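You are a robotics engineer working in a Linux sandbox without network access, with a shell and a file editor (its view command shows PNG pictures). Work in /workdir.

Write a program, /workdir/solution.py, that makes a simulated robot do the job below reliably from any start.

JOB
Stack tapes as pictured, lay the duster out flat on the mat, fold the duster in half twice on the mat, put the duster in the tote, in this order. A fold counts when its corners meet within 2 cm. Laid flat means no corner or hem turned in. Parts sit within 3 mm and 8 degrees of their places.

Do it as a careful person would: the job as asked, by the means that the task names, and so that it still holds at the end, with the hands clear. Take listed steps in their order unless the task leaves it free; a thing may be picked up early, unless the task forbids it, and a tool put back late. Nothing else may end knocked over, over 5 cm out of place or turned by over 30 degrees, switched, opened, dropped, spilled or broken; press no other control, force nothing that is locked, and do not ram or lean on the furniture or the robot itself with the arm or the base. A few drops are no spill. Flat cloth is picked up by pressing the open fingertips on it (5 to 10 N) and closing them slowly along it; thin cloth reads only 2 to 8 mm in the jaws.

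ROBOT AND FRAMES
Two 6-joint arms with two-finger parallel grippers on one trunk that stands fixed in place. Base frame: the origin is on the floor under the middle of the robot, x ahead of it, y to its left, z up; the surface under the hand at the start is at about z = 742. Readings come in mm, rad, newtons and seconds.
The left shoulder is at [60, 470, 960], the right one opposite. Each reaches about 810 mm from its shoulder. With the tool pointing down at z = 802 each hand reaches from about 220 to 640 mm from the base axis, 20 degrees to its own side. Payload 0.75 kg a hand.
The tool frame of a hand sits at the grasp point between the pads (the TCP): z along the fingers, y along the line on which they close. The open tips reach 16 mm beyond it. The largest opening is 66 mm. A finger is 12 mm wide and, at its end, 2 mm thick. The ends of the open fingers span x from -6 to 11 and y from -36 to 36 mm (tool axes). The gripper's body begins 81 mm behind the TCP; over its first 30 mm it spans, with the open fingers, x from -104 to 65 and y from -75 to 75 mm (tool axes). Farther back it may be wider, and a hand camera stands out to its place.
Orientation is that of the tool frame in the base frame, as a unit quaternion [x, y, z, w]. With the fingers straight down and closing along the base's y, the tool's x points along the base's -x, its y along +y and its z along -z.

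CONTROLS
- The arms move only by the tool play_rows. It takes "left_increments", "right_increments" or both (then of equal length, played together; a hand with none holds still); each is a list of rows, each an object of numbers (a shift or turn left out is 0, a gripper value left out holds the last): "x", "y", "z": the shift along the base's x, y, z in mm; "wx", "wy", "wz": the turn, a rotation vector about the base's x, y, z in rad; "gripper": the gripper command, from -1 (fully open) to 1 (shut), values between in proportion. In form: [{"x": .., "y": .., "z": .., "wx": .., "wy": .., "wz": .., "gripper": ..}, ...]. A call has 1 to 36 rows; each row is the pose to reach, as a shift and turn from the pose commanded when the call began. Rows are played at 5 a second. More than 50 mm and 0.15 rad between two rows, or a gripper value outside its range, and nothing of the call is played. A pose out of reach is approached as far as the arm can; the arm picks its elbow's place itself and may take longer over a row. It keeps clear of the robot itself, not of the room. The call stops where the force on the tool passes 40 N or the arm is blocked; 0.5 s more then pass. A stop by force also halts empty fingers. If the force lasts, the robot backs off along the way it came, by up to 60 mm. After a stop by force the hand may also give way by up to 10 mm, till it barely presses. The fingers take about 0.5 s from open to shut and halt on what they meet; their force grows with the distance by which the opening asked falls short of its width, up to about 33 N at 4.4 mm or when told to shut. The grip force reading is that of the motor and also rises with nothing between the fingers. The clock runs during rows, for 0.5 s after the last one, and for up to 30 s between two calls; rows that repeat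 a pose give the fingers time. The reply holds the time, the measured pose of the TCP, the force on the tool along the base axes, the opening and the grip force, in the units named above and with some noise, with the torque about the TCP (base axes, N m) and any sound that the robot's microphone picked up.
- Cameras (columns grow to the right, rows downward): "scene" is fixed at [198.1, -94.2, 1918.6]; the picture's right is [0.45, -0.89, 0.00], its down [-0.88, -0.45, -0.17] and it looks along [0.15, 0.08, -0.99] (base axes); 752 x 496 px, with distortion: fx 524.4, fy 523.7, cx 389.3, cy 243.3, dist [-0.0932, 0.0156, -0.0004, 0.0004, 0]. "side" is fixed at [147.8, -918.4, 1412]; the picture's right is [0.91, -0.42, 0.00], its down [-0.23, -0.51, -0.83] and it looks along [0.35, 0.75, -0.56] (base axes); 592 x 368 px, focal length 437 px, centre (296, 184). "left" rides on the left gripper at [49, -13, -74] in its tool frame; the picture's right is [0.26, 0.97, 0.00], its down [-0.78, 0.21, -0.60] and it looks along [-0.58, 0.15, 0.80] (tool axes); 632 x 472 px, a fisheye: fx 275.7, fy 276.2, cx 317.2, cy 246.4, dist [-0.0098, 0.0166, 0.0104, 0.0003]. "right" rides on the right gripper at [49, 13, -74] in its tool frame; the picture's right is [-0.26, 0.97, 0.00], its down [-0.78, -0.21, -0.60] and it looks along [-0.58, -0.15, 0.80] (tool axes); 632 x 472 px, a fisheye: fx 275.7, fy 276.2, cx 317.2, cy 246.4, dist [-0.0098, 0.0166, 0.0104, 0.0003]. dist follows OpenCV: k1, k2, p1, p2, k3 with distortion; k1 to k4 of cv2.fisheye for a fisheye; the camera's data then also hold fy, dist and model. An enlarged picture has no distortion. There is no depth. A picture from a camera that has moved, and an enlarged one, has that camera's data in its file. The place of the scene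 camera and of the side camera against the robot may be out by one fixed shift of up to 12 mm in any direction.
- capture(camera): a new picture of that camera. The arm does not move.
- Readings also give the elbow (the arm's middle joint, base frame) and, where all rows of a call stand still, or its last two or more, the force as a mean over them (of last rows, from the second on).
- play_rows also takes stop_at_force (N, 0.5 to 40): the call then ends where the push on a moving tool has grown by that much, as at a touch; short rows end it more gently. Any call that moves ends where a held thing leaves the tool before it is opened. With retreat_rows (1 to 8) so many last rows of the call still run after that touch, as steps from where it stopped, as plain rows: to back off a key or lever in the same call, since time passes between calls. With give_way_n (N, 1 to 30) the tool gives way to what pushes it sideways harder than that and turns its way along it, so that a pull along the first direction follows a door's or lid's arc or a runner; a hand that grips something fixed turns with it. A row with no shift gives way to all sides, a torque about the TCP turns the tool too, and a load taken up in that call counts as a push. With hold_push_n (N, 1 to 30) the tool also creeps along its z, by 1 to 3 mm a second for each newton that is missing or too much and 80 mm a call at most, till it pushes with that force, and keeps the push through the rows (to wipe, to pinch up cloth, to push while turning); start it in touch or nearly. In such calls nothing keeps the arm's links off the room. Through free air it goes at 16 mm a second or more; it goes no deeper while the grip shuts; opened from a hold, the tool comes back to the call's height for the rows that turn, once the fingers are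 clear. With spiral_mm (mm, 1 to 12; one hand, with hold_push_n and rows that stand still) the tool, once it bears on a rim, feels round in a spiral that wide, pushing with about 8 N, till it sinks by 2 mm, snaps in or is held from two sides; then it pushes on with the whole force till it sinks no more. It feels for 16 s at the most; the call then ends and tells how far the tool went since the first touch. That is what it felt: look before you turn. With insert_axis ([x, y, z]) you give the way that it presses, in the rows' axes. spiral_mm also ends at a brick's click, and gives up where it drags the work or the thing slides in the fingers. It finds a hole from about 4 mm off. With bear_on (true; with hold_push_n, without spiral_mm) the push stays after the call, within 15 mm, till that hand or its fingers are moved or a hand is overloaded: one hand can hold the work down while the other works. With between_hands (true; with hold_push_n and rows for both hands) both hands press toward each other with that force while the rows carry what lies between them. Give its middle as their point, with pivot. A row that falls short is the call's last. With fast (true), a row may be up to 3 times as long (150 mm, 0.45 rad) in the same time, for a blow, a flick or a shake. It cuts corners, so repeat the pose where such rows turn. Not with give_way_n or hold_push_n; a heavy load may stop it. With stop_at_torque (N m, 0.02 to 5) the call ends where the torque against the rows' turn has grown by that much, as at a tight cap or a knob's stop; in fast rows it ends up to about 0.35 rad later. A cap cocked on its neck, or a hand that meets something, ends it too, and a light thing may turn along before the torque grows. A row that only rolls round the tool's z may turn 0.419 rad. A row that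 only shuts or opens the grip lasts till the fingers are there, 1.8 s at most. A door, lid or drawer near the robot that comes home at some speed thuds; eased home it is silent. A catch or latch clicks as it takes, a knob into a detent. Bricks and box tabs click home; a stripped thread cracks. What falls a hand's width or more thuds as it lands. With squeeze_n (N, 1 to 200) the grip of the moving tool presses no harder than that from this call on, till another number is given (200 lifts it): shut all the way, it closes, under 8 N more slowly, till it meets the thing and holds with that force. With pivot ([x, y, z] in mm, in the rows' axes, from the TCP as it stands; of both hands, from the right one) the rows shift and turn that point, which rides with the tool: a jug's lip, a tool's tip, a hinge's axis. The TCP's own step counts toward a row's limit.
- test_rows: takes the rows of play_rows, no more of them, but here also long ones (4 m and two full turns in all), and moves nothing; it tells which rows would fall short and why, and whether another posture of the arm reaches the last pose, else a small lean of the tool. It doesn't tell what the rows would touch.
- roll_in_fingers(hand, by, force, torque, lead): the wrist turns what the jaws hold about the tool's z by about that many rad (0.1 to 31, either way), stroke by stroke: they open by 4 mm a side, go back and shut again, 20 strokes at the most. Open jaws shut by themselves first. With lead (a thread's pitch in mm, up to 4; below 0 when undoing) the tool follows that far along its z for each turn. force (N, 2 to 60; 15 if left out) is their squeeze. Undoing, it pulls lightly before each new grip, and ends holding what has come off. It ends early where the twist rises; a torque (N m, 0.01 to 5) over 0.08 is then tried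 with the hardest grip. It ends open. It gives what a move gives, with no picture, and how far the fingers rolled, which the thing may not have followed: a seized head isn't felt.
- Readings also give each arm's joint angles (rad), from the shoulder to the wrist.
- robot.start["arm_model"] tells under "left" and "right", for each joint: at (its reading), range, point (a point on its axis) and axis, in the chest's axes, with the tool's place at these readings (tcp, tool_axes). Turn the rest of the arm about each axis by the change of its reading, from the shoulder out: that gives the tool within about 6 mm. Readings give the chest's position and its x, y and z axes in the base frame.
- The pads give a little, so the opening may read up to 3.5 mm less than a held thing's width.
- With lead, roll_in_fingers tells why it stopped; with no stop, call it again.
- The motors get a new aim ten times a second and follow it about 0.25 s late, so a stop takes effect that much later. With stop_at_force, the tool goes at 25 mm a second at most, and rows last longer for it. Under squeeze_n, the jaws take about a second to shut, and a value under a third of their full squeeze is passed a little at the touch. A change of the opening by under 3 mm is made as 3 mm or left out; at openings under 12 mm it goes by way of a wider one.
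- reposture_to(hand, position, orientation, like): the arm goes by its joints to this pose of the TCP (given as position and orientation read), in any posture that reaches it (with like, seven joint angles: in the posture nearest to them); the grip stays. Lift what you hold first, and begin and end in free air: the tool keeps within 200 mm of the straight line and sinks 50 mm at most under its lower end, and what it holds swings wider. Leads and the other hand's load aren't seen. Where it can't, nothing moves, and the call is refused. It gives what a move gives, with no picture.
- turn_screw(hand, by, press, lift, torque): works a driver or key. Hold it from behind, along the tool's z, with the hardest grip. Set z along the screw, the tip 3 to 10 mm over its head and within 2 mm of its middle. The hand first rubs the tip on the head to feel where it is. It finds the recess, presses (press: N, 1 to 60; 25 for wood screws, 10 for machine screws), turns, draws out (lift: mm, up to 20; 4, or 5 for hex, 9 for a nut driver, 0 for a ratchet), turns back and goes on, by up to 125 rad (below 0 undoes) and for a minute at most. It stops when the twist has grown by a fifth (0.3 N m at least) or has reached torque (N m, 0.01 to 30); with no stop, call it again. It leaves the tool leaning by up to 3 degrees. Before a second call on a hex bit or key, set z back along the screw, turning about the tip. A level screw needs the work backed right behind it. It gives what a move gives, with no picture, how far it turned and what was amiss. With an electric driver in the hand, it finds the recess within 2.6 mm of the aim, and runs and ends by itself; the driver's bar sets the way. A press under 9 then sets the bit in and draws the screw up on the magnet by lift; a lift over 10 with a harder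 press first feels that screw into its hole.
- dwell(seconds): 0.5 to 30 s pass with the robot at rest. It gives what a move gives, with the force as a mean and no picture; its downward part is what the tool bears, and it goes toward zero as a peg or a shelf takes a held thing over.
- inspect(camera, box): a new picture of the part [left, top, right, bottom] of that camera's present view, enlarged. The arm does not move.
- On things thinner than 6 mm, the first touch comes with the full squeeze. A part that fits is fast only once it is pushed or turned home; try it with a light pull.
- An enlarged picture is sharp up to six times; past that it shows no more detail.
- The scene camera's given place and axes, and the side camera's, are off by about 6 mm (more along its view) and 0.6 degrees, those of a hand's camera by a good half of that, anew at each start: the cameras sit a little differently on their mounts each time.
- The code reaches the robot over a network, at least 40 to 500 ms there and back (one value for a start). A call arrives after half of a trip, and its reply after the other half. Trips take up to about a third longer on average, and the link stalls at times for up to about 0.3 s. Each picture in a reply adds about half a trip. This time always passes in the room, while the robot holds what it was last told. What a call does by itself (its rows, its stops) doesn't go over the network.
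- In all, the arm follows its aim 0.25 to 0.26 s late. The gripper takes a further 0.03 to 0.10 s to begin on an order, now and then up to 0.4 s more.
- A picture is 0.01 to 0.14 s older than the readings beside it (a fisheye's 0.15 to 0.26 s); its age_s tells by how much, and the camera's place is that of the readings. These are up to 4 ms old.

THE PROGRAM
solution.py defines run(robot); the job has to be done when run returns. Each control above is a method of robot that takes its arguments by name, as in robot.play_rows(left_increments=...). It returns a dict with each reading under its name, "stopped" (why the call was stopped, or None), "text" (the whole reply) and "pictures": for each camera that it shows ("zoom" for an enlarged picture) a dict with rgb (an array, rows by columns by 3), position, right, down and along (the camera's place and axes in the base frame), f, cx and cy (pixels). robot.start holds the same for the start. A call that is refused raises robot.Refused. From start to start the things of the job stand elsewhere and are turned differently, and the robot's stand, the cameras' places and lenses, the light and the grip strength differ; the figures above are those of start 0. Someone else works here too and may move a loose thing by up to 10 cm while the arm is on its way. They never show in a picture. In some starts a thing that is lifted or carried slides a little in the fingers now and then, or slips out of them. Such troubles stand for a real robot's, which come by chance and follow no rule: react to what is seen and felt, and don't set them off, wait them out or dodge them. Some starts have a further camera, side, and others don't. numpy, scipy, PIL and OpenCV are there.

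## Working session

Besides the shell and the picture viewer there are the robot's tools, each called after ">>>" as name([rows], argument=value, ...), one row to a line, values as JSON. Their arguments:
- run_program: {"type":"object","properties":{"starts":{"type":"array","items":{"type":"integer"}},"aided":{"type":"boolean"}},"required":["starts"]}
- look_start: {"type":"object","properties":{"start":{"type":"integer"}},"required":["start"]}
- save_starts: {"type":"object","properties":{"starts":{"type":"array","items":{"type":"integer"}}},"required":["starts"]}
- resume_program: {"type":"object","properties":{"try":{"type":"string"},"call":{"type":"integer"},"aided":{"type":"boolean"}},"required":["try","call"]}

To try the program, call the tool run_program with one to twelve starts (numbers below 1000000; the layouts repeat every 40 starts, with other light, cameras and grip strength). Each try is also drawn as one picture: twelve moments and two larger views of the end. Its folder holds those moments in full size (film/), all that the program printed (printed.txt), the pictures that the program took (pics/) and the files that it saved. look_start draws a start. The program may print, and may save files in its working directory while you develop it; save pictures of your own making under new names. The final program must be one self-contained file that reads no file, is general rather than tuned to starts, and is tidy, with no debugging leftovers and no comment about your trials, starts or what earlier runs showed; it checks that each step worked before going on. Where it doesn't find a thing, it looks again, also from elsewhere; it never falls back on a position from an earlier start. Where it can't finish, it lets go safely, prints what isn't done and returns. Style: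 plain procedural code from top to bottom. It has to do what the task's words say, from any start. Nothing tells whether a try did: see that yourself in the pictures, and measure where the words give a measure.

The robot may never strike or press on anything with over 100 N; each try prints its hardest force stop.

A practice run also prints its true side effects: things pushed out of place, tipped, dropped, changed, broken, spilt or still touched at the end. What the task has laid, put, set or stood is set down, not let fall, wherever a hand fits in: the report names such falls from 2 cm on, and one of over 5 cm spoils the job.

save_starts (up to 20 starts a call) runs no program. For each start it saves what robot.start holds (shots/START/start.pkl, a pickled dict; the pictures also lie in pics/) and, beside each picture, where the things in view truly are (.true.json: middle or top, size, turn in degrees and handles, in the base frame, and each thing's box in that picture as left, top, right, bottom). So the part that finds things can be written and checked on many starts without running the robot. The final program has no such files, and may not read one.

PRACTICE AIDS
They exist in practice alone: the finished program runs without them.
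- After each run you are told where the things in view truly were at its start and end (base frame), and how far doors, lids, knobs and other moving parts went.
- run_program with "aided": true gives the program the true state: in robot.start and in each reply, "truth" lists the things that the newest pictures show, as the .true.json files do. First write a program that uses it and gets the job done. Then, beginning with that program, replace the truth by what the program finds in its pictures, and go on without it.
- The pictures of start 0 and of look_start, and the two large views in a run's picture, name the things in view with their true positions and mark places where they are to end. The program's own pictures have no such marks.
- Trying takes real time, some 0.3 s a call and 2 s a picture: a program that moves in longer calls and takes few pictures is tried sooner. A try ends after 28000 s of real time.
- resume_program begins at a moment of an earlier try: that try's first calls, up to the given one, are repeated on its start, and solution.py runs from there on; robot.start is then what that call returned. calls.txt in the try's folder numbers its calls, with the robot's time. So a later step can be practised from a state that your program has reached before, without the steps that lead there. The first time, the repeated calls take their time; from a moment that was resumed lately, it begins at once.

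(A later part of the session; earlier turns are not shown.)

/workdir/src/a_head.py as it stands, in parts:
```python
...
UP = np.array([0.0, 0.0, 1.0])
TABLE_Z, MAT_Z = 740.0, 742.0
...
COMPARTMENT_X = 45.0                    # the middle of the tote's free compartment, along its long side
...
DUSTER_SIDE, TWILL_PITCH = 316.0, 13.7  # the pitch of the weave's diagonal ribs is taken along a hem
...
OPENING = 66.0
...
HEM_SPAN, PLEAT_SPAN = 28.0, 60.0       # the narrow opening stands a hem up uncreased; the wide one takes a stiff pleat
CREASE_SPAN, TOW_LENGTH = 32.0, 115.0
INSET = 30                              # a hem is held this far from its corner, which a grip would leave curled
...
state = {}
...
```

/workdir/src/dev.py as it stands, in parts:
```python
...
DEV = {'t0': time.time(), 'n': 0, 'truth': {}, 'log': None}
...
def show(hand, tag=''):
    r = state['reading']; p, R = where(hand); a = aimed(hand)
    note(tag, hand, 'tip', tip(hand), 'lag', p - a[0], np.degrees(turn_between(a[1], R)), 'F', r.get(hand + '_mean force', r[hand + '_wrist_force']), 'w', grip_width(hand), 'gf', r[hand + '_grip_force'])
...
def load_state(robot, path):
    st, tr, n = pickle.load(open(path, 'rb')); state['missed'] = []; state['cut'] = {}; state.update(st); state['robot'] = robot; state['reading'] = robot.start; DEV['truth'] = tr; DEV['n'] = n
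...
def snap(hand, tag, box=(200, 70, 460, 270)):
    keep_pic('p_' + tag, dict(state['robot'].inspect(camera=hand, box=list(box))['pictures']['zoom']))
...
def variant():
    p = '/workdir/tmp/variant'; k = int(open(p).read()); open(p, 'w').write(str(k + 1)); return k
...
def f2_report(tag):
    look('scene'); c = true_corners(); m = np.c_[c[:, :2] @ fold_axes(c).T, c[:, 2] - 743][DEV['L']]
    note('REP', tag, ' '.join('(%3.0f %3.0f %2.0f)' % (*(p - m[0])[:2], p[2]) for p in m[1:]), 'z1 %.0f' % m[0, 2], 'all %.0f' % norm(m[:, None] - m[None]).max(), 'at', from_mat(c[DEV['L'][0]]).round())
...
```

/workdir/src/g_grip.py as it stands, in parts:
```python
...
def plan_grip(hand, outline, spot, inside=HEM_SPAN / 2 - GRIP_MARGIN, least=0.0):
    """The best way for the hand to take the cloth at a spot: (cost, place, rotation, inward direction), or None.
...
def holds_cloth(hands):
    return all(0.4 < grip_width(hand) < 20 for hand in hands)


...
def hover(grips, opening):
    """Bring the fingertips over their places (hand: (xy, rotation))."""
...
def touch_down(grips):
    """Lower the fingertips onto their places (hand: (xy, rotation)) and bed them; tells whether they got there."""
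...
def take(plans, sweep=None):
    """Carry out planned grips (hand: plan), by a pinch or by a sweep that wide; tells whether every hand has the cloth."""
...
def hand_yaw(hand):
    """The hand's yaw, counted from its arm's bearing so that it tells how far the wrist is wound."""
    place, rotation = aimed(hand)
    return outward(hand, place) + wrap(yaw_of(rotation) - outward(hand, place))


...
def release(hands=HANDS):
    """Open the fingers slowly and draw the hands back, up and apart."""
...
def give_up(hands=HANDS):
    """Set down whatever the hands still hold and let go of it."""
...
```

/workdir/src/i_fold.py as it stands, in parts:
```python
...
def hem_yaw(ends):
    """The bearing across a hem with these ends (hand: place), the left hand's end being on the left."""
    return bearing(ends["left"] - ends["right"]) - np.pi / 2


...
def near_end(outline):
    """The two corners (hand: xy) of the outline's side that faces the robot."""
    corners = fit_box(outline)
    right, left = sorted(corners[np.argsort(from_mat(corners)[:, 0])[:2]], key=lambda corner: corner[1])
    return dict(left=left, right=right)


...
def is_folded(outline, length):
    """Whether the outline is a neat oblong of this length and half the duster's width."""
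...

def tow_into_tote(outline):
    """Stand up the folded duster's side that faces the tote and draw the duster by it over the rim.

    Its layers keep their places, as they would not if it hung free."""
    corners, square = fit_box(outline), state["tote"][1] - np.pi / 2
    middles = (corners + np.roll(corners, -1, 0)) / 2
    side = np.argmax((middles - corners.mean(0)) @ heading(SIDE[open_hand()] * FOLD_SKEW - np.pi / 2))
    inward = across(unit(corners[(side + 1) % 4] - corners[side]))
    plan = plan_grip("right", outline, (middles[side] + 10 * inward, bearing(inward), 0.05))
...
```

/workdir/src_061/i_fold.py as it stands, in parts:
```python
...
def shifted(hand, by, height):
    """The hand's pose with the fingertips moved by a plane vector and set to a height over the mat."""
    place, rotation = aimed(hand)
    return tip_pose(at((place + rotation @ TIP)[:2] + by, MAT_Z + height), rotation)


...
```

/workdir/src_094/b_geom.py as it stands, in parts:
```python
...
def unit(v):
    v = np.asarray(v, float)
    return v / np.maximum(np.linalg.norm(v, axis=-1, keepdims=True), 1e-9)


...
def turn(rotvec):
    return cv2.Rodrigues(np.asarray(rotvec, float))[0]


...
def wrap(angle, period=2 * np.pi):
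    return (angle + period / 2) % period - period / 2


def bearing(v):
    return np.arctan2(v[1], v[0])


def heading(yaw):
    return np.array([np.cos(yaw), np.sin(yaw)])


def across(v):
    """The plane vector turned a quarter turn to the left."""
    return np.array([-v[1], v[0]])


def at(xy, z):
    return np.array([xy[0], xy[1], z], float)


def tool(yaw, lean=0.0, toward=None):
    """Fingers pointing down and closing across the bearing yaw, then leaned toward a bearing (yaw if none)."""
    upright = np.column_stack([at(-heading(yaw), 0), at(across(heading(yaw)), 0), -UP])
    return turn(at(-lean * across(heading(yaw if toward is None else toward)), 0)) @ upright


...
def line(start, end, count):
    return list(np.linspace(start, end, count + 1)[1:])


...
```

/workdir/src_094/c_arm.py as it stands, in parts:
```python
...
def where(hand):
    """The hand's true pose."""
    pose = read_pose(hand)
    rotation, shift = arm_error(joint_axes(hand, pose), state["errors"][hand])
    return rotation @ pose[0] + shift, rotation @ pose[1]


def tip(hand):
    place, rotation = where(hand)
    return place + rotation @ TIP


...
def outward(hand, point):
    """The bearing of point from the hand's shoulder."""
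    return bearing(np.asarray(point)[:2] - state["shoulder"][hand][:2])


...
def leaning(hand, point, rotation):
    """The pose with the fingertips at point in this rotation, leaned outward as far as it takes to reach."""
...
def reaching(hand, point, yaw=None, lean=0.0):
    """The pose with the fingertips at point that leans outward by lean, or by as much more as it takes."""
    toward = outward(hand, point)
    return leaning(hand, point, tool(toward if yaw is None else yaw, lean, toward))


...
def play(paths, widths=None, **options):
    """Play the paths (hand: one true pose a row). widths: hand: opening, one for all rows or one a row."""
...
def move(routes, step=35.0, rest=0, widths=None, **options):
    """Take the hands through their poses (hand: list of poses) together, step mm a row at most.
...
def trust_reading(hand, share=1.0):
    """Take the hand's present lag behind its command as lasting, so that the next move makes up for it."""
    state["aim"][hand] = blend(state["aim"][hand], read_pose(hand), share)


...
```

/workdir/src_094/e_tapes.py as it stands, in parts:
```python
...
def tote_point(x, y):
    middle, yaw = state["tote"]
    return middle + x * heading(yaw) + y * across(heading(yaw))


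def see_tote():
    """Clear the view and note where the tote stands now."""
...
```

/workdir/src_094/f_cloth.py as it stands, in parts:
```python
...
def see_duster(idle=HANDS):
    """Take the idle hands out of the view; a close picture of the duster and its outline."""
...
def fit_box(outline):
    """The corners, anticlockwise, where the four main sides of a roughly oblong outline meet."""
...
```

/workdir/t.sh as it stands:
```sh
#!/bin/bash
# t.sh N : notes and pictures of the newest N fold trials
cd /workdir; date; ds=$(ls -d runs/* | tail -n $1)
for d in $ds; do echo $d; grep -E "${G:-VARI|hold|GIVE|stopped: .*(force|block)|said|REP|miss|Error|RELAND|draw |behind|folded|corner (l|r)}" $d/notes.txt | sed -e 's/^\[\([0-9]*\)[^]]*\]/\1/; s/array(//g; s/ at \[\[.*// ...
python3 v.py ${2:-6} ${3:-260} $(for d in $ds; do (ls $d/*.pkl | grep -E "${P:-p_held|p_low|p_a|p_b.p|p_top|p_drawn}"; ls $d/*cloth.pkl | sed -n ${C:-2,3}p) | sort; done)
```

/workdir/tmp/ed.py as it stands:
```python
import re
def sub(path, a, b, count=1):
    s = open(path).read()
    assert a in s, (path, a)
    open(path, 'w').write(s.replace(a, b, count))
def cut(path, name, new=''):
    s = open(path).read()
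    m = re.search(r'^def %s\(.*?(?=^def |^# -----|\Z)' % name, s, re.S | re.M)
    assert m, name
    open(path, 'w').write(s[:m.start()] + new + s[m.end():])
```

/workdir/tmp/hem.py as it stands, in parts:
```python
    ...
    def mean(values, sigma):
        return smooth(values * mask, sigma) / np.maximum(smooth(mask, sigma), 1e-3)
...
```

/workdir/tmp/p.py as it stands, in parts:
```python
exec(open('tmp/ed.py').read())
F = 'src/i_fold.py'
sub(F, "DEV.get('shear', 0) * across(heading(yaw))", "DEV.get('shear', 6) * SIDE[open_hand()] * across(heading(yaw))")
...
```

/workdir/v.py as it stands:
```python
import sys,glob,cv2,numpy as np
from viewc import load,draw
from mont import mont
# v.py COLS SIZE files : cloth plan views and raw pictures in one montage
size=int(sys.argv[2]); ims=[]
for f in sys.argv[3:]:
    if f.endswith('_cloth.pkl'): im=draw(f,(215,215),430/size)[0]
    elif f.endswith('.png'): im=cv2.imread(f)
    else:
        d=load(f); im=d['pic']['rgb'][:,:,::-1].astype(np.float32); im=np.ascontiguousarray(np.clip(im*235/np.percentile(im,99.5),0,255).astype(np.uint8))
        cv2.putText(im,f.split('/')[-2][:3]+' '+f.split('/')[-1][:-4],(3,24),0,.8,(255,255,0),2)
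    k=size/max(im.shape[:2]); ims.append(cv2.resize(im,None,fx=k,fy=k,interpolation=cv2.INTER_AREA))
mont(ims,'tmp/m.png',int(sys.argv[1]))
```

View /workdir/tmp/m.png

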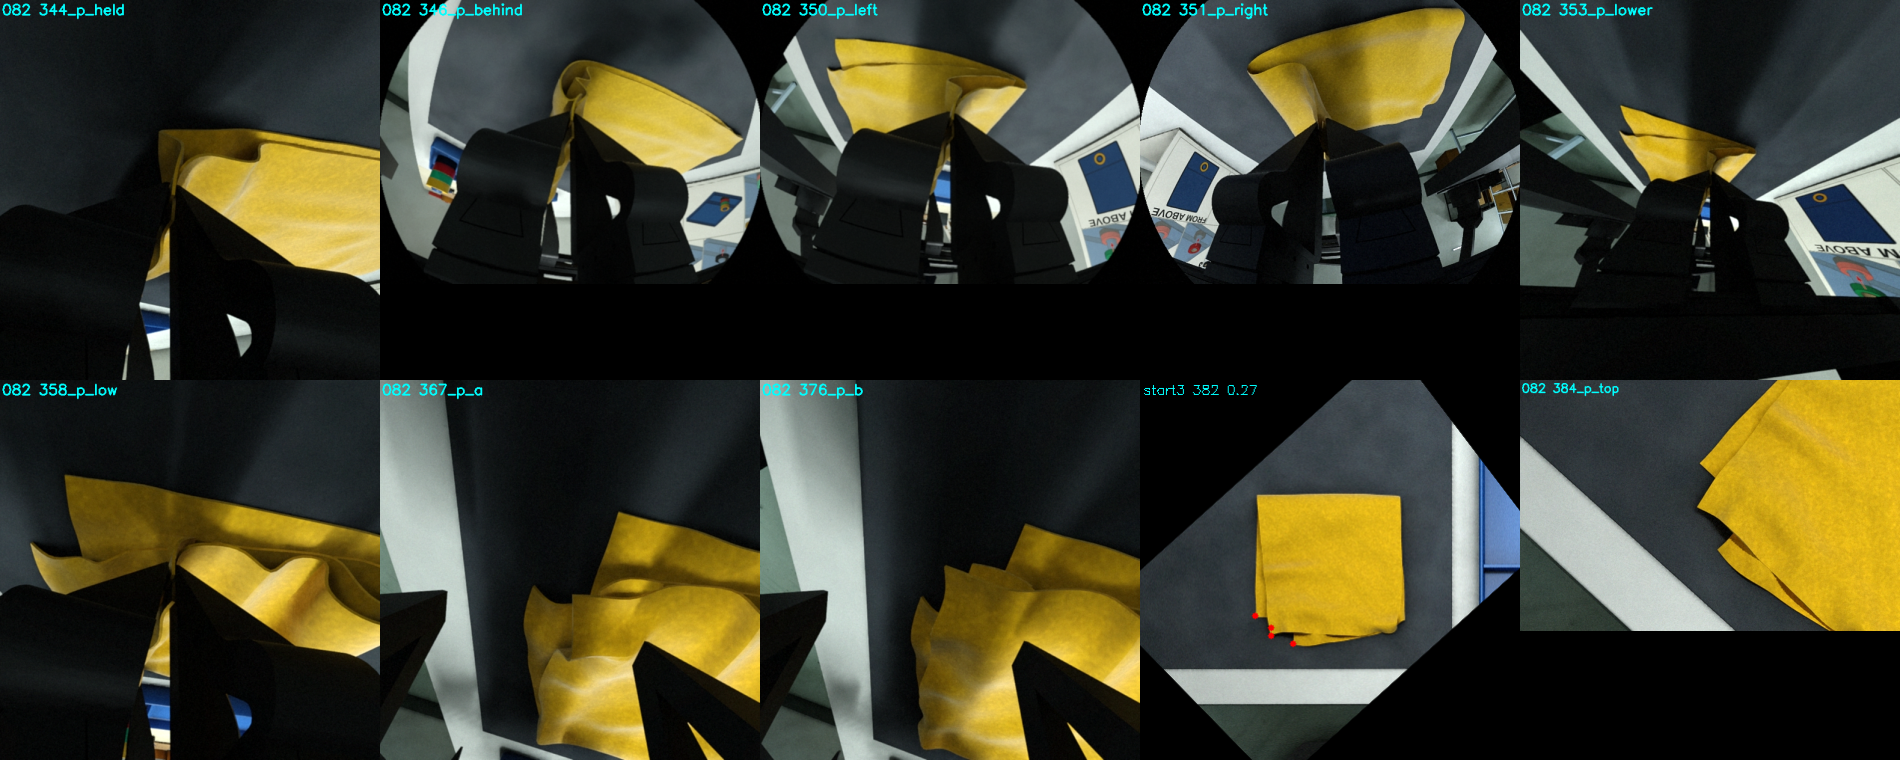

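```bash
cd /workdir; cat > tmp/new_tote.py <<'EOF'
def tow_into_tote(outline):
    """Stand up the folded duster's last crease and tow the duster by it over the tote's rim.

    Its hems trail all the way and so keep their places, which they would not if it hung free."""
    ends = near_end(outline)
    yaw = hem_yaw(ends)
    plan = plan_grip("right", outline, ((ends["left"] + ends["right"]) / 2 + 10 * heading(yaw), yaw, 0.05))
    if not plan or not take({"right": plan}, HEM_SPAN):
        return give_up(["right"])
    f2_report('held')  # DEV
    height, twist = DEV.get('h2', 72), hand_yaw("right") - yaw
    point, mouth = plan[1] + DEV.get('mb', 48) * heading(yaw), tote_point(COMPARTMENT_X + 6, 45)
    pivot = point + TOW_LENGTH * heading(yaw) - DEV.get('R', 85) * across(heading(yaw))
    bend = [(point, height, yaw)]
    while wrap(bearing(point - mouth) - yaw) > 0:
        point, yaw = pivot + turn(0.1 * UP)[:2, :2] @ (point - pivot), yaw + 0.1
        bend.append((point, height, yaw))
    square = state["tote"][1] + np.pi / 2
    stages = (bend[:1], bend[1:], [(mouth, height, yaw), (tote_point(COMPARTMENT_X, -25), height - 10, square)],
              [(tote_point(COMPARTMENT_X, -50), 35, square)], [(tote_point(COMPARTMENT_X, -64), 15, square)])
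    for stops in stages:
        trust_reading("right", 0.7)
        move({"right": [leaning("right", at(point, MAT_Z + height), tool(yaw + twist)) for point, height, yaw in stops]}, 12, 1)
        if stops is stages[1] or stops is stages[2]: DEV['facing'] = stops[-1][2] + np.pi; f2_report('towed'); snap('right', 'held', (60, 20, 600, 420))  # DEV
    held = holds_cloth(["right"])
    release(["right"])
    return held


EOF
cat > tmp/e1.py <<'EOF'
exec(open('tmp/ed.py').read())
p='src/i_fold.py'
cut(p,'tow_into_tote',open('tmp/new_tote.py').read())
sub('src/a_head.py','CREASE_SPAN, TOW_LENGTH = 32.0, 115.0','TOW_LENGTH = 72.0                       # from the towing fingers to the part of the duster that trails')
EOF
python3 tmp/e1.py
cat > exp.py <<'EOF'
@guarded
def run(robot):
    k = variant()
    load_state(robot, '/workdir/runs/083_start3/380_state.pkl'); DEV['L'] = [3, 0, 1, 2]
    see_tote(); o = see_duster()[1]; f2_report('F2')
    tow_into_tote(o)
    o = see_duster()[1]; f2_report('END'); is_folded(o, DUSTER_SIDE / 2)
EOF
echo 0 > tmp/variant; ./mk.sh; python3 chk.py
```

```text
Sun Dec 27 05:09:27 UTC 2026
```

>>> resume_program(try="083_start3", call=380, aided=true)

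```text
start 3: the program ran to its end; ended at 693 s after 40 calls; force stops 0; side effects: none; picture: runs/100_start3/film.png
truly, at the start (base frame, mm): black tape roll middle [424.0, 278.0, 749.0], turned 124.0 degrees; red tape roll middle [339.0, 471.0, 749.0], turned -166.0 degrees; green tape roll middle [475.0, 504.0, 749.0], turned 110.0 degrees; yellow tape roll middle [316.0, 306.0, 749.0], turned 169.0 degrees; duster middle [578.0, 340.0, 758.0], its own corners [[629.0, 381.0, 741.0], [667.0, 300.0, 755.0], [513.0, 340.0, 741.0], [504.0, 439.0, 741.0]], 25% lying open; mat top [468.0, 32.0, 742.0], turned -90.0 degrees; tote top [513.0, -303.0, 744.0], turned -90.0 degrees; tote middle [468.0, -303.0, 782.0], turned -90.0 degrees
truly, at the end (base frame, mm): black tape roll middle [351.0, -304.0, 753.0], turned 63.0 degrees; red tape roll middle [353.0, -302.0, 772.0], turned 105.0 degrees; green tape roll middle [353.0, -303.0, 791.0], turned 16.0 degrees; yellow tape roll middle [352.0, -304.0, 810.0], turned 111.0 degrees; duster middle [492.0, -308.0, 760.0], its own corners [[457.0, -224.0, 756.0], [460.0, -223.0, 753.0], [462.0, -262.0, 752.0], [457.0, -239.0, 763.0]], 14% lying open; mat top [468.0, 32.0, 742.0], turned -90.0 degrees; tote top [513.0, -303.0, 744.0], turned -90.0 degrees; wire hank middle [345.0, -781.0, 753.0], turned 90.0 degrees; wire hank middle [433.0, -824.0, 753.0], turned 90.0 degrees; wire hank middle [331.0, -868.0, 753.0], turned 90.0 degrees; tote middle [468.0, -303.0, 782.0], turned -90.0 degrees; wire hank middle [438.0, -923.0, 753.0], turned 90.0 degrees
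```

```bash
cd /workdir; G="REP|GIVE|lifted|Error|said|stopped|folded|take" P="p_held|p_a" C=2,3 ./t.sh 1 3 500
```

```text
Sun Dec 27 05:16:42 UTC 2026
runs/100_start3
384 REP F2 (  3  -4  2) (  8 -11  4) (  7  -8  6) z1 0 all 14 at [-18.  72.]
384 take {'right': ([-94.0, -75.0], 32, 0.0)} 28.0
402 lifted right tip [388.8 -38.7 773.3] lag [ 0.  0. -0.] [ 0.  0. -0.] F [2.9, 3.3, -5.3] w 7.2 gf 27.8
403 REP held (  4  -4  3) (  8 -10  3) ( -3  -6  7) z1 0 all 13 at [-21.  70.]
406 REP towed (  2  -5  2) (  7 -13  3) ( -2  -4  5) z1 0 all 15 at [-101. -116.]
409 said: right hand out of reach, approached as far as the arm can: row 17 (row 17: joint 6 at its end (1 is at the shoulder); short by 1.0 mm and 0.
410 REP towed ( -1  -0  3) ( -4   4  2) (  1  35 26) z1 9 all 42 at [ 151. -239.]
420 REP END ( 15   0 13) ( 16  -3 10) (-23  -5  9) z1 20 all 39 at [ -11. -271.]
420 folded? open 0.129 sides [183.6  85.1 154.3 137.1] gaps [66.5  7.8 19.9  3.2] stray 27.7
```

View /workdir/tmp/m.png

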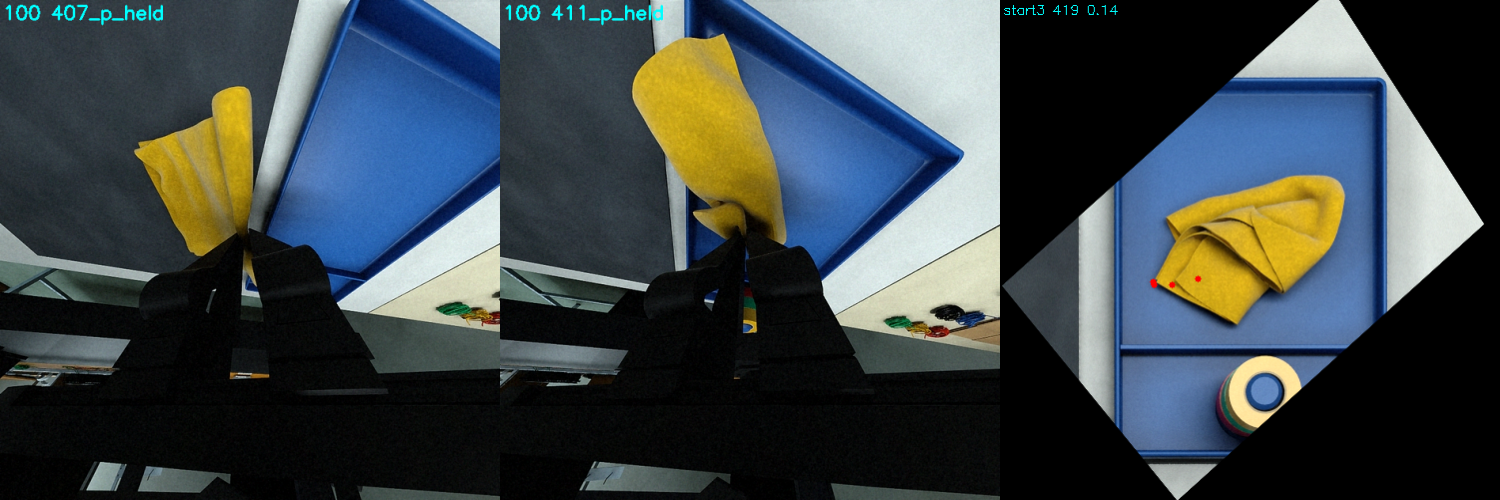

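```bash
cd /workdir; cat > tmp/new_tote.py <<'EOF'
def turn_stack(outline, facing):
    """Turn the folded duster under the open fingertips, from a bearing of its last crease till that faces the tote."""
    middle, goal = fit_box(outline).mean(0), state["tote"][1] - np.pi / 2
    turned = (goal - facing + 1) % (2 * np.pi) - 1
    shift = tote_point(COMPARTMENT_X, 0) - middle
    shift = np.clip(shift @ across(heading(goal)), -40, 40) * across(heading(goal)) * DEV.get('shift', 0)
    yaw = outward("right", middle) - turned / 2
    grips = {"right": (middle, reaching("right", at(middle, MAT_Z), yaw)[1])}
    if hover(grips, OPENING) and touch_down(grips):
        start, rotation = tip("right"), where("right")[1]
        show('right', 'pressed')  # DEV
        play({"right": [leaning("right", start + share * at(shift, 0), turn(share * turned * UP) @ rotation) for share in line(0, 1, int(abs(turned) / 0.07) + 1)]},
             hold_push_n=DEV.get('push', 3), insert_axis=[0, 0, -1])
        show('right', 'turned')  # DEV
    move({"right": [shifted("right", 0, 60)]}, 15)
    return goal


def tow_into_tote(outline, facing):
    """Stand up the folded duster's last crease and tow the duster by it over the tote's rim.

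    Its hems trail all the way and so keep their places, which they would not if it hung free."""
    corners = fit_box(outline)
    middles = (corners + np.roll(corners, -1, 0)) / 2
    side = np.argmax((middles - corners.mean(0)) @ heading(facing))
    inward = across(unit(corners[(side + 1) % 4] - corners[side]))
    plan = plan_grip("right", outline, (middles[side] + 10 * inward, bearing(inward), 0.05))
    if not plan or not take({"right": plan}, HEM_SPAN):
        return give_up(["right"])
    f2_report('held')  # DEV
    height, twist = DEV.get('h2', 58), hand_yaw("right") - bearing(inward)
    square = state["tote"][1] + np.pi / 2
    stages = ([(plan[1] + 10 * inward, height, bearing(inward))], [(tote_point(COMPARTMENT_X, 70), height, square), (tote_point(COMPARTMENT_X, -20), height, square)],
              [(tote_point(COMPARTMENT_X, -50), 35, square)], [(tote_point(COMPARTMENT_X, -64), 15, square)])
    for stops in stages:
        trust_reading("right", 0.7)
        move({"right": [leaning("right", at(point, MAT_Z + height), tool(yaw + twist)) for point, height, yaw in stops]}, 12, 1)
        if stops is stages[0] or stops is stages[1]: DEV['facing'] = stops[-1][2] + np.pi; f2_report('towed'); snap('right', 'held', (60, 20, 600, 420))  # DEV
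    held = holds_cloth(["right"])
    release(["right"])
    return held


EOF
cat > tmp/e1.py <<'EOF'
exec(open('tmp/ed.py').read())
p='src/i_fold.py'
cut(p,'tow_into_tote',open('tmp/new_tote.py').read())
EOF
python3 tmp/e1.py
cat > exp.py <<'EOF'
@guarded
def run(robot):
    k = variant()
    load_state(robot, '/workdir/runs/083_start3/380_state.pkl'); DEV['L'] = [3, 0, 1, 2]
    see_tote(); o = see_duster()[1]; f2_report('F2')
    DEV['facing'] = f = turn_stack(o, hem_yaw(near_end(o)) + np.pi)
    o = see_duster()[1]; f2_report('turned')
    if is_folded(o, DUSTER_SIDE / 2):
        tow_into_tote(o, f)
        o = see_duster()[1]; f2_report('END'); is_folded(o, DUSTER_SIDE / 2)
EOF
echo 0 > tmp/variant; ./mk.sh; python3 chk.py
```

```text
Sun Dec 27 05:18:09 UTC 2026
```

>>> resume_program(try="083_start3", call=380, aided=true)

```text
start 3: the program ran to its end; ended at 646 s after 18 calls; force stops 0; side effects: none; picture: runs/101_start3/film.png
truly, at the start (base frame, mm): black tape roll middle [424.0, 278.0, 749.0], turned 124.0 degrees; red tape roll middle [339.0, 471.0, 749.0], turned -166.0 degrees; green tape roll middle [475.0, 504.0, 749.0], turned 110.0 degrees; yellow tape roll middle [316.0, 306.0, 749.0], turned 169.0 degrees; duster middle [578.0, 340.0, 758.0], its own corners [[629.0, 381.0, 741.0], [667.0, 300.0, 755.0], [513.0, 340.0, 741.0], [504.0, 439.0, 741.0]], 25% lying open; mat top [468.0, 32.0, 742.0], turned -90.0 degrees; tote top [513.0, -303.0, 744.0], turned -90.0 degrees; tote middle [468.0, -303.0, 782.0], turned -90.0 degrees
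truly, at the end (base frame, mm): black tape roll middle [351.0, -304.0, 753.0], turned 63.0 degrees; red tape roll middle [353.0, -302.0, 772.0], turned 105.0 degrees; green tape roll middle [353.0, -303.0, 791.0], turned 16.0 degrees; yellow tape roll middle [352.0, -304.0, 810.0], turned 111.0 degrees; duster middle [430.0, -1.0, 749.0], its own corners [[454.0, 102.0, 747.0], [433.0, 100.0, 752.0], [382.0, 82.0, 752.0], [450.0, 104.0, 743.0]], 25% lying open; mat top [468.0, 32.0, 742.0], turned -90.0 degrees; tote top [513.0, -303.0, 744.0], turned -90.0 degrees; wire hank middle [345.0, -781.0, 753.0], turned 90.0 degrees; wire hank middle [433.0, -824.0, 753.0], turned 90.0 degrees; wire hank middle [331.0, -868.0, 753.0], turned 90.0 degrees; tote middle [468.0, -303.0, 782.0], turned -90.0 degrees; wire hank middle [438.0, -923.0, 753.0], turned 90.0 degrees
```

```bash
cd /workdir; G="REP|GIVE|lifted|Error|said|stopped|folded|take|pressed|turned" P="p_held|p_a" C=2,3 ./t.sh 1 4 420
```

```text
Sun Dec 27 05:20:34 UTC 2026
runs/101_start3
384 REP F2 (  3  -4  2) (  8 -11  4) (  7  -8  6) z1 0 all 14 at [-18.  72.]
392 pressed right tip [444.5  -0.7 747.3] lag [0. 0. 0.] [0. 0. 0.] F [5.26, 6.3, 10.45] w 65.5 gf 0.0
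393 turned right tip [440.6   2.1 748.2] lag [0. 0. 0.] [0. 0. 0.] F [-5.7, -5.6, 4.7] w 65.9 gf 0.0
398 REP turned ( -2  -4  4) ( -4  17  9) (-22  68  9) z1 0 all 75 at [-18.  72.]
398 folded? open 0.242 sides [157.6 170.7 166.8 133.9] gaps [ 4.8  3.2 23.7  6. ] stray 19.3
```

View /workdir/tmp/m.png

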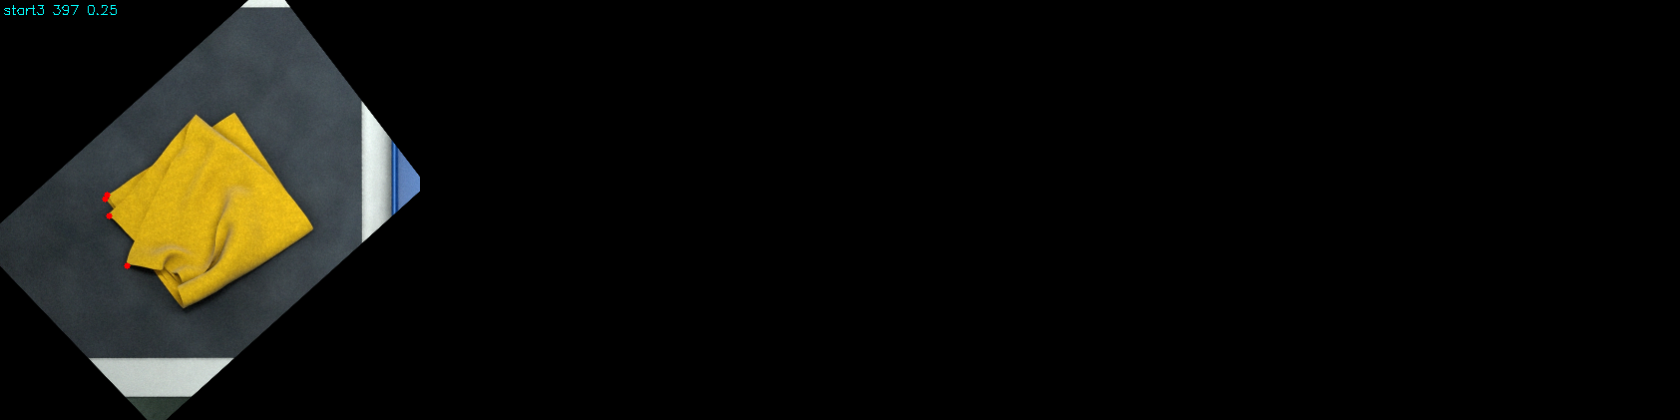

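```bash
cd /workdir; cp src/i_fold.py tmp/i_fold_tow.py; cp src_094/i_fold.py src/i_fold.py; cp src_094/a_head.py src/a_head.py; cp src_094/dev.py src/dev.py; for s in 42 46 50 54 56 57; do echo "== $s"; sed -n '/FLAT/,$p' runs/094_start$s/notes.txt | grep -E "REP|hold|behind|draw |^\[[^]]*\] low" | sed -E -e 's/^\[([0-9]*)[^]]*\]/\1/; s/array\(//g; s/ at \[.*//; s/REP //' -e "s/'left'/l/g; s/'right'/r/g; s/  +/ /g" | cut -c1-125 | head -24; done
```

```text
== 42
275 hold {'reach': {l: 19.9, r: 21.7}, 'inset': {l: 18.7, r: 18.1}} 275
287 low left [-137.7 -21.6] [ 0.3 -0.1 -0.1] 1.5
287 low right [ 100. -156.9] [ -1.9 1.1 -10.3] 1.9
288 low 2-1 [ 2. -10.] z [0. 3.] 3-4 [ 4. -12.] z [ 6. 12.] pairs 10 14
295 F1 2-1 [ 1. -6.] z [0. 3.] 3-4 [ 4. -4.] z [6. 9.] pairs 6 7
296 seen True [10. -4.]
297 seen True [-0. -8.]
312 hold {'reach': {l: 22.1, r: 20.9}, 'inset': {l: 7.9, r: 23.1}} 131
321 held from tip [[288, 24, -34], [288, 19, -31], [0, 16, 9], [-6, 21, -4]] span 135 [1.9, 3.3]
324 behind 0.00
324 draw 116 back 190.0
326 drawn from tip [[211, 33, -164], [211, 28, -161], [3, 16, 8], [-4, 21, -3]] span 132 [1.9, 3.3]
333 low left [18.9 26.1] [-0.1 1.3 0.5] 1.9
333 low right [-57.9 -79.8] [-1.5 1.1 1. ] 3.3
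334 low from tip [[17, 22, -15], [24, 13, -13], [3, 16, 9], [-5, 21, -2]] span 131 [1.9, 3.3]
335 low ( 8 -8 2) (-14 -6 24) (-22 -2 13) z1 0 all 32
343 F2 ( 8 -8 1) ( 8 -7 3) ( -4 -4 18) z1 0 all 21
344 seen True [ 5. -1.]
364 held ( 19 -7 0) ( 15 -9 2) ( 3 -7 18) z1 0 all 24
376 END ( 1 1 4) (-10 1 6) (-19 0 21) z1 2 all 27
== 46
319 hold {'reach': {l: 19.5, r: 20.2}, 'inset': {l: 19.2, r: 19.8}} 278
333 low left [ 85.2 166.5] [ 0.3 -0.9 -1.3] 2.1
333 low right [-153.8 25.5] [-1.9 -0.5 0.1] 1.6
334 low 2-1 [ 4. -11.] z [ 2. 11.] 3-4 [ 2. -11.] z [ 0. 22.] pairs 15 25
341 F1 2-1 [ 4. -1.] z [2. 3.] 3-4 [ 4. -3.] z [0. 3.] pairs 4 6
342 seen True [ 4. -5.]
343 seen True [ 5. -6.]
358 hold {'reach': {l: 20.3, r: 19.1}, 'inset': {l: 15.5, r: 9.8}} 135
367 held from tip [[288, 15, -35], [290, 18, -32], [-2, 5, 8], [0, 13, -4]] span 137 [1.8, 1.8]
370 behind 0.00
370 draw 126 back 190.0
372 drawn from tip [[226, 2, -165], [221, 12, -163], [1, 5, 8], [0, 12, -3]] span 137 [1.8, 1.8]
379 low left [-48.5 91.9] [-1. -1.8 1.4] 1.8
379 low right [41. -6.5] [-2.1 -0.3 -1.9] 1.8
380 low from tip [[18, 4, -15], [14, 16, -12], [0, 5, 9], [1, 12, -4]] span 133 [1.8, 1.8]
381 low ( -6 11 3) (-18 -1 24) (-18 6 11) z1 0 all 30
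389 F2 ( -4 11 2) ( 10 3 2) ( -8 -1 5) z1 0 all 19
390 seen True [ -1. -12.]
413 held ( -5 12 2) ( 4 4 4) (-12 1 6) z1 0 all 16
425 END ( -5 11 4) ( 1 -1 6) (-18 7 6) z1 2 all 21
== 50
263 hold {'reach': {l: 19.5, r: 20.7}, 'inset': {l: 17.1, r: 20.9}} 275
275 low left [-136.5 -14.4] [-1.1 0.2 -0.7] 1.6
275 low right [ 94.2 -166.2] [-2.3 -0.4 -1.4] 1.6
276 low 2-1 [ 5. -10.] z [ 2. 23.] 3-4 [ 3. -14.] z [ 1. 23.] pairs 24 27
283 F1 2-1 [7. 8.] z [0. 0.] 3-4 [ 6. -2.] z [ 0. 11.] pairs 11 13
284 seen True [ 3. -3.]
285 seen True [10. 8.]
299 hold {'reach': {l: 23.8, r: 18.1}, 'inset': {l: 8.9, r: 19.9}} 121
308 held from tip [[287, -4, -35], [290, 8, -35], [-2, 7, 12], [0, 17, 1]] span 120 [2.4, 1.8]
311 behind 0.00
311 draw 126 back 205.68024410103038
313 drawn from tip [[240, -2, -149], [226, 20, -150], [1, 6, 12], [1, 17, 1]] span 124 [2.4, 1.8]
320 low left [50.9 -3.4] [2. 1.2 3.4] 2.6
320 low right [-34.4 -92.4] [-3.2 -0.5 0.8] 1.8
321 low from tip [[18, -4, -14], [9, 20, -15], [1, 7, 13], [1, 16, 2]] span 123 [2.6, 1.8]
322 low (-13 22 0) (-18 8 28) (-20 17 17) z1 1 all 33
330 F2 (-13 22 0) ( 7 17 0) ( -8 23 11) z1 1 all 26
331 seen True [-6. 6.]
351 held ( -5 26 0) ( 2 15 0) ( -2 24 12) z1 0 all 27
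363 END (-18 44 2) ( -4 39 2) (-17 49 10) z1 3 all 52
== 54
266 hold {'reach': {l: 21.1, r: 17.9}, 'inset': {l: 19.2, r: 17.2}} 282
278 low left [-145.5 -16.2] [-0.7 -0.7 -0.3] 1.6
278 low right [ 89.2 -171.6] [-1.6 -0.4 -2.1] 2.0
279 low 2-1 [ 8. -13.] z [ 0. 12.] 3-4 [ 8. -14.] z [ 0. 20.] pairs 19 25
286 F1 2-1 [ 7. -5.] z [0. 9.] 3-4 [ 6. -2.] z [0. 8.] pairs 12 10
287 seen True [5. 1.]
288 seen True [ 4. -6.]
303 hold {'reach': {l: 22.0, r: 20.0}, 'inset': {l: 14.0, r: 16.5}} 132
312 held from tip [[293, 6, -34], [299, 1, -25], [-1, 6, 9], [0, 15, -2]] span 131 [2.3, 2.2]
315 behind 0.00
315 draw 106 back 190.0
317 drawn from tip [[222, 4, -165], [225, -1, -156], [1, 6, 9], [1, 15, -2]] span 134 [2.3, 2.2]
324 low left [26.5 26. ] [2. 0.6 1.9] 2.5
324 low right [-57.1 -74.1] [-1.9 2.1 1.9] 2.3
325 low from tip [[14, 16, -16], [18, 12, -12], [1, 7, 9], [1, 15, -2]] span 130 [2.5, 2.3]
326 low ( 5 -3 4) (-12 -10 25) (-13 -2 14) z1 0 all 29
334 F2 ( 6 -3 3) ( 12 -5 3) ( 2 -5 11) z1 0 all 14
335 seen True [-5. -0.]
358 held ( 6 -3 3) ( 10 -5 3) ( -6 -0 11) z1 0 all 19
370 END ( -4 4 4) ( 2 -5 4) (-16 2 12) z1 2 all 21
== 56
305 hold {'reach': {l: 22.9, r: 16.2}, 'inset': {l: 18.0, r: 18.6}} 278
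317 low left [-136.6 -19.4] [ 0.7 -2.2 0.4] 1.6
317 low right [ 94.4 -171.9] [ 1.6 -0.8 0.7] 1.9
318 low 2-1 [ 5. -16.] z [ 0. 26.] 3-4 [ 9. -12.] z [ 0. 17.] pairs 31 23
325 F1 2-1 [ 2. -8.] z [ 0. 10.] 3-4 [ 7. -1.] z [ 0. 12.] pairs 13 14
326 seen True [ 8. -3.]
327 seen True [-0. -8.]
342 hold {'reach': {l: 22.3, r: 19.9}, 'inset': {l: 15.1, r: 16.3}} 130
351 held from tip [[292, 27, -35], [294, 19, -25], [-3, 3, 7], [-2, 13, -2]] span 131 [2.6, 2.2]
354 behind 0.00
354 draw 96 back 190.0
356 drawn from tip [[223, 4, -167], [225, -3, -156], [0, 3, 6], [-1, 12, -3]] span 131 [2.2, 2.2]
363 low left [23.7 27.6] [ 2.3 -0.2 3.8] 2.6
363 low right [-60.1 -71.4] [-3.2 0.4 1. ] 2.2
364 low from tip [[11, 13, -15], [17, 7, -13], [0, 3, 7], [0, 12, -2]] span 130 [2.6, 2.2]
365 low ( 6 -5 2) (-10 -11 22) (-11 -2 13) z1 0 all 27
373 F2 ( 5 -5 2) ( 10 -5 9) ( 4 -3 12) z1 0 all 14
374 seen True [-4. 4.]
397 held ( 3 -4 3) ( 7 -5 10) ( -6 -3 11) z1 0 all 13
409 END ( -3 2 6) ( 5 -10 11) ( -9 -5 13) z1 2 all 15
== 57
269 hold {'reach': {l: 20.0, r: 19.4}, 'inset': {l: 17.7, r: 18.2}} 278
281 low left [125.1 145.5] [-0.5 -1.8 -2.9] 1.6
281 low right [-120.6 20. ] [ 0.9 0.7 -0.1] 1.6
282 low 2-1 [ -2. -11.] z [0. 7.] 3-4 [ 1. -14.] z [2. 6.] pairs 13 15
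289 F1 2-1 [-9. -4.] z [0. 2.] 3-4 [-0. -4.] z [2. 8.] pairs 10 7
290 seen True [ 2. -7.]
291 seen True [ 5. -5.]
306 hold {'reach': {l: 19.6, r: 21.3}, 'inset': {l: 22.0, r: 14.3}} 124
315 held from tip [[296, 17, -36], [288, 12, -34], [-2, 10, 7], [-19, 6, -36]] span 130 [1.9, 3.2]
318 behind 0.49
341 hold {'reach': {l: 20.3, r: 24.2}, 'inset': {l: 14.2, r: 11.7}} 119
350 held from tip [[288, 21, -34], [280, 16, -32], [-1, 8, -10], [-7, -24, -33]] span 122 [1.9, 2.6]
353 behind 0.59
376 hold {'reach': {l: 23.2, r: 24.6}, 'inset': {l: 17.2, r: 10.1}} 112
385 held from tip [[282, 38, -38], [274, 32, -36], [1, 17, -12], [-6, -11, -38]] span 114 [1.6, 2.6]
388 behind 0.28
388 draw 36 back 190.32799449028985
390 drawn from tip [[215, -3, -170], [203, -4, -169], [-2, 15, -12], [-20, -113, -100]] span 108 [1.6, 2.6]
397 low left [-81.6 14.9] [-1. -0.6 0.7] 1.6
397 low right [-21.8 -78.9] [3.4 0.3 4.4] 2.6
398 low from tip [[21, 11, -15], [15, 11, -13], [-9, 12, 2], [-119, -95, 1]] span 111 [1.6, 2.6]
399 low ( -6 0 2) (-29 2 18) (-143 -101 16) z1 0 all 176
407 F2 ( -5 -0 2) (-30 5 31) (-144 -100 16) z1 0 all 176
```

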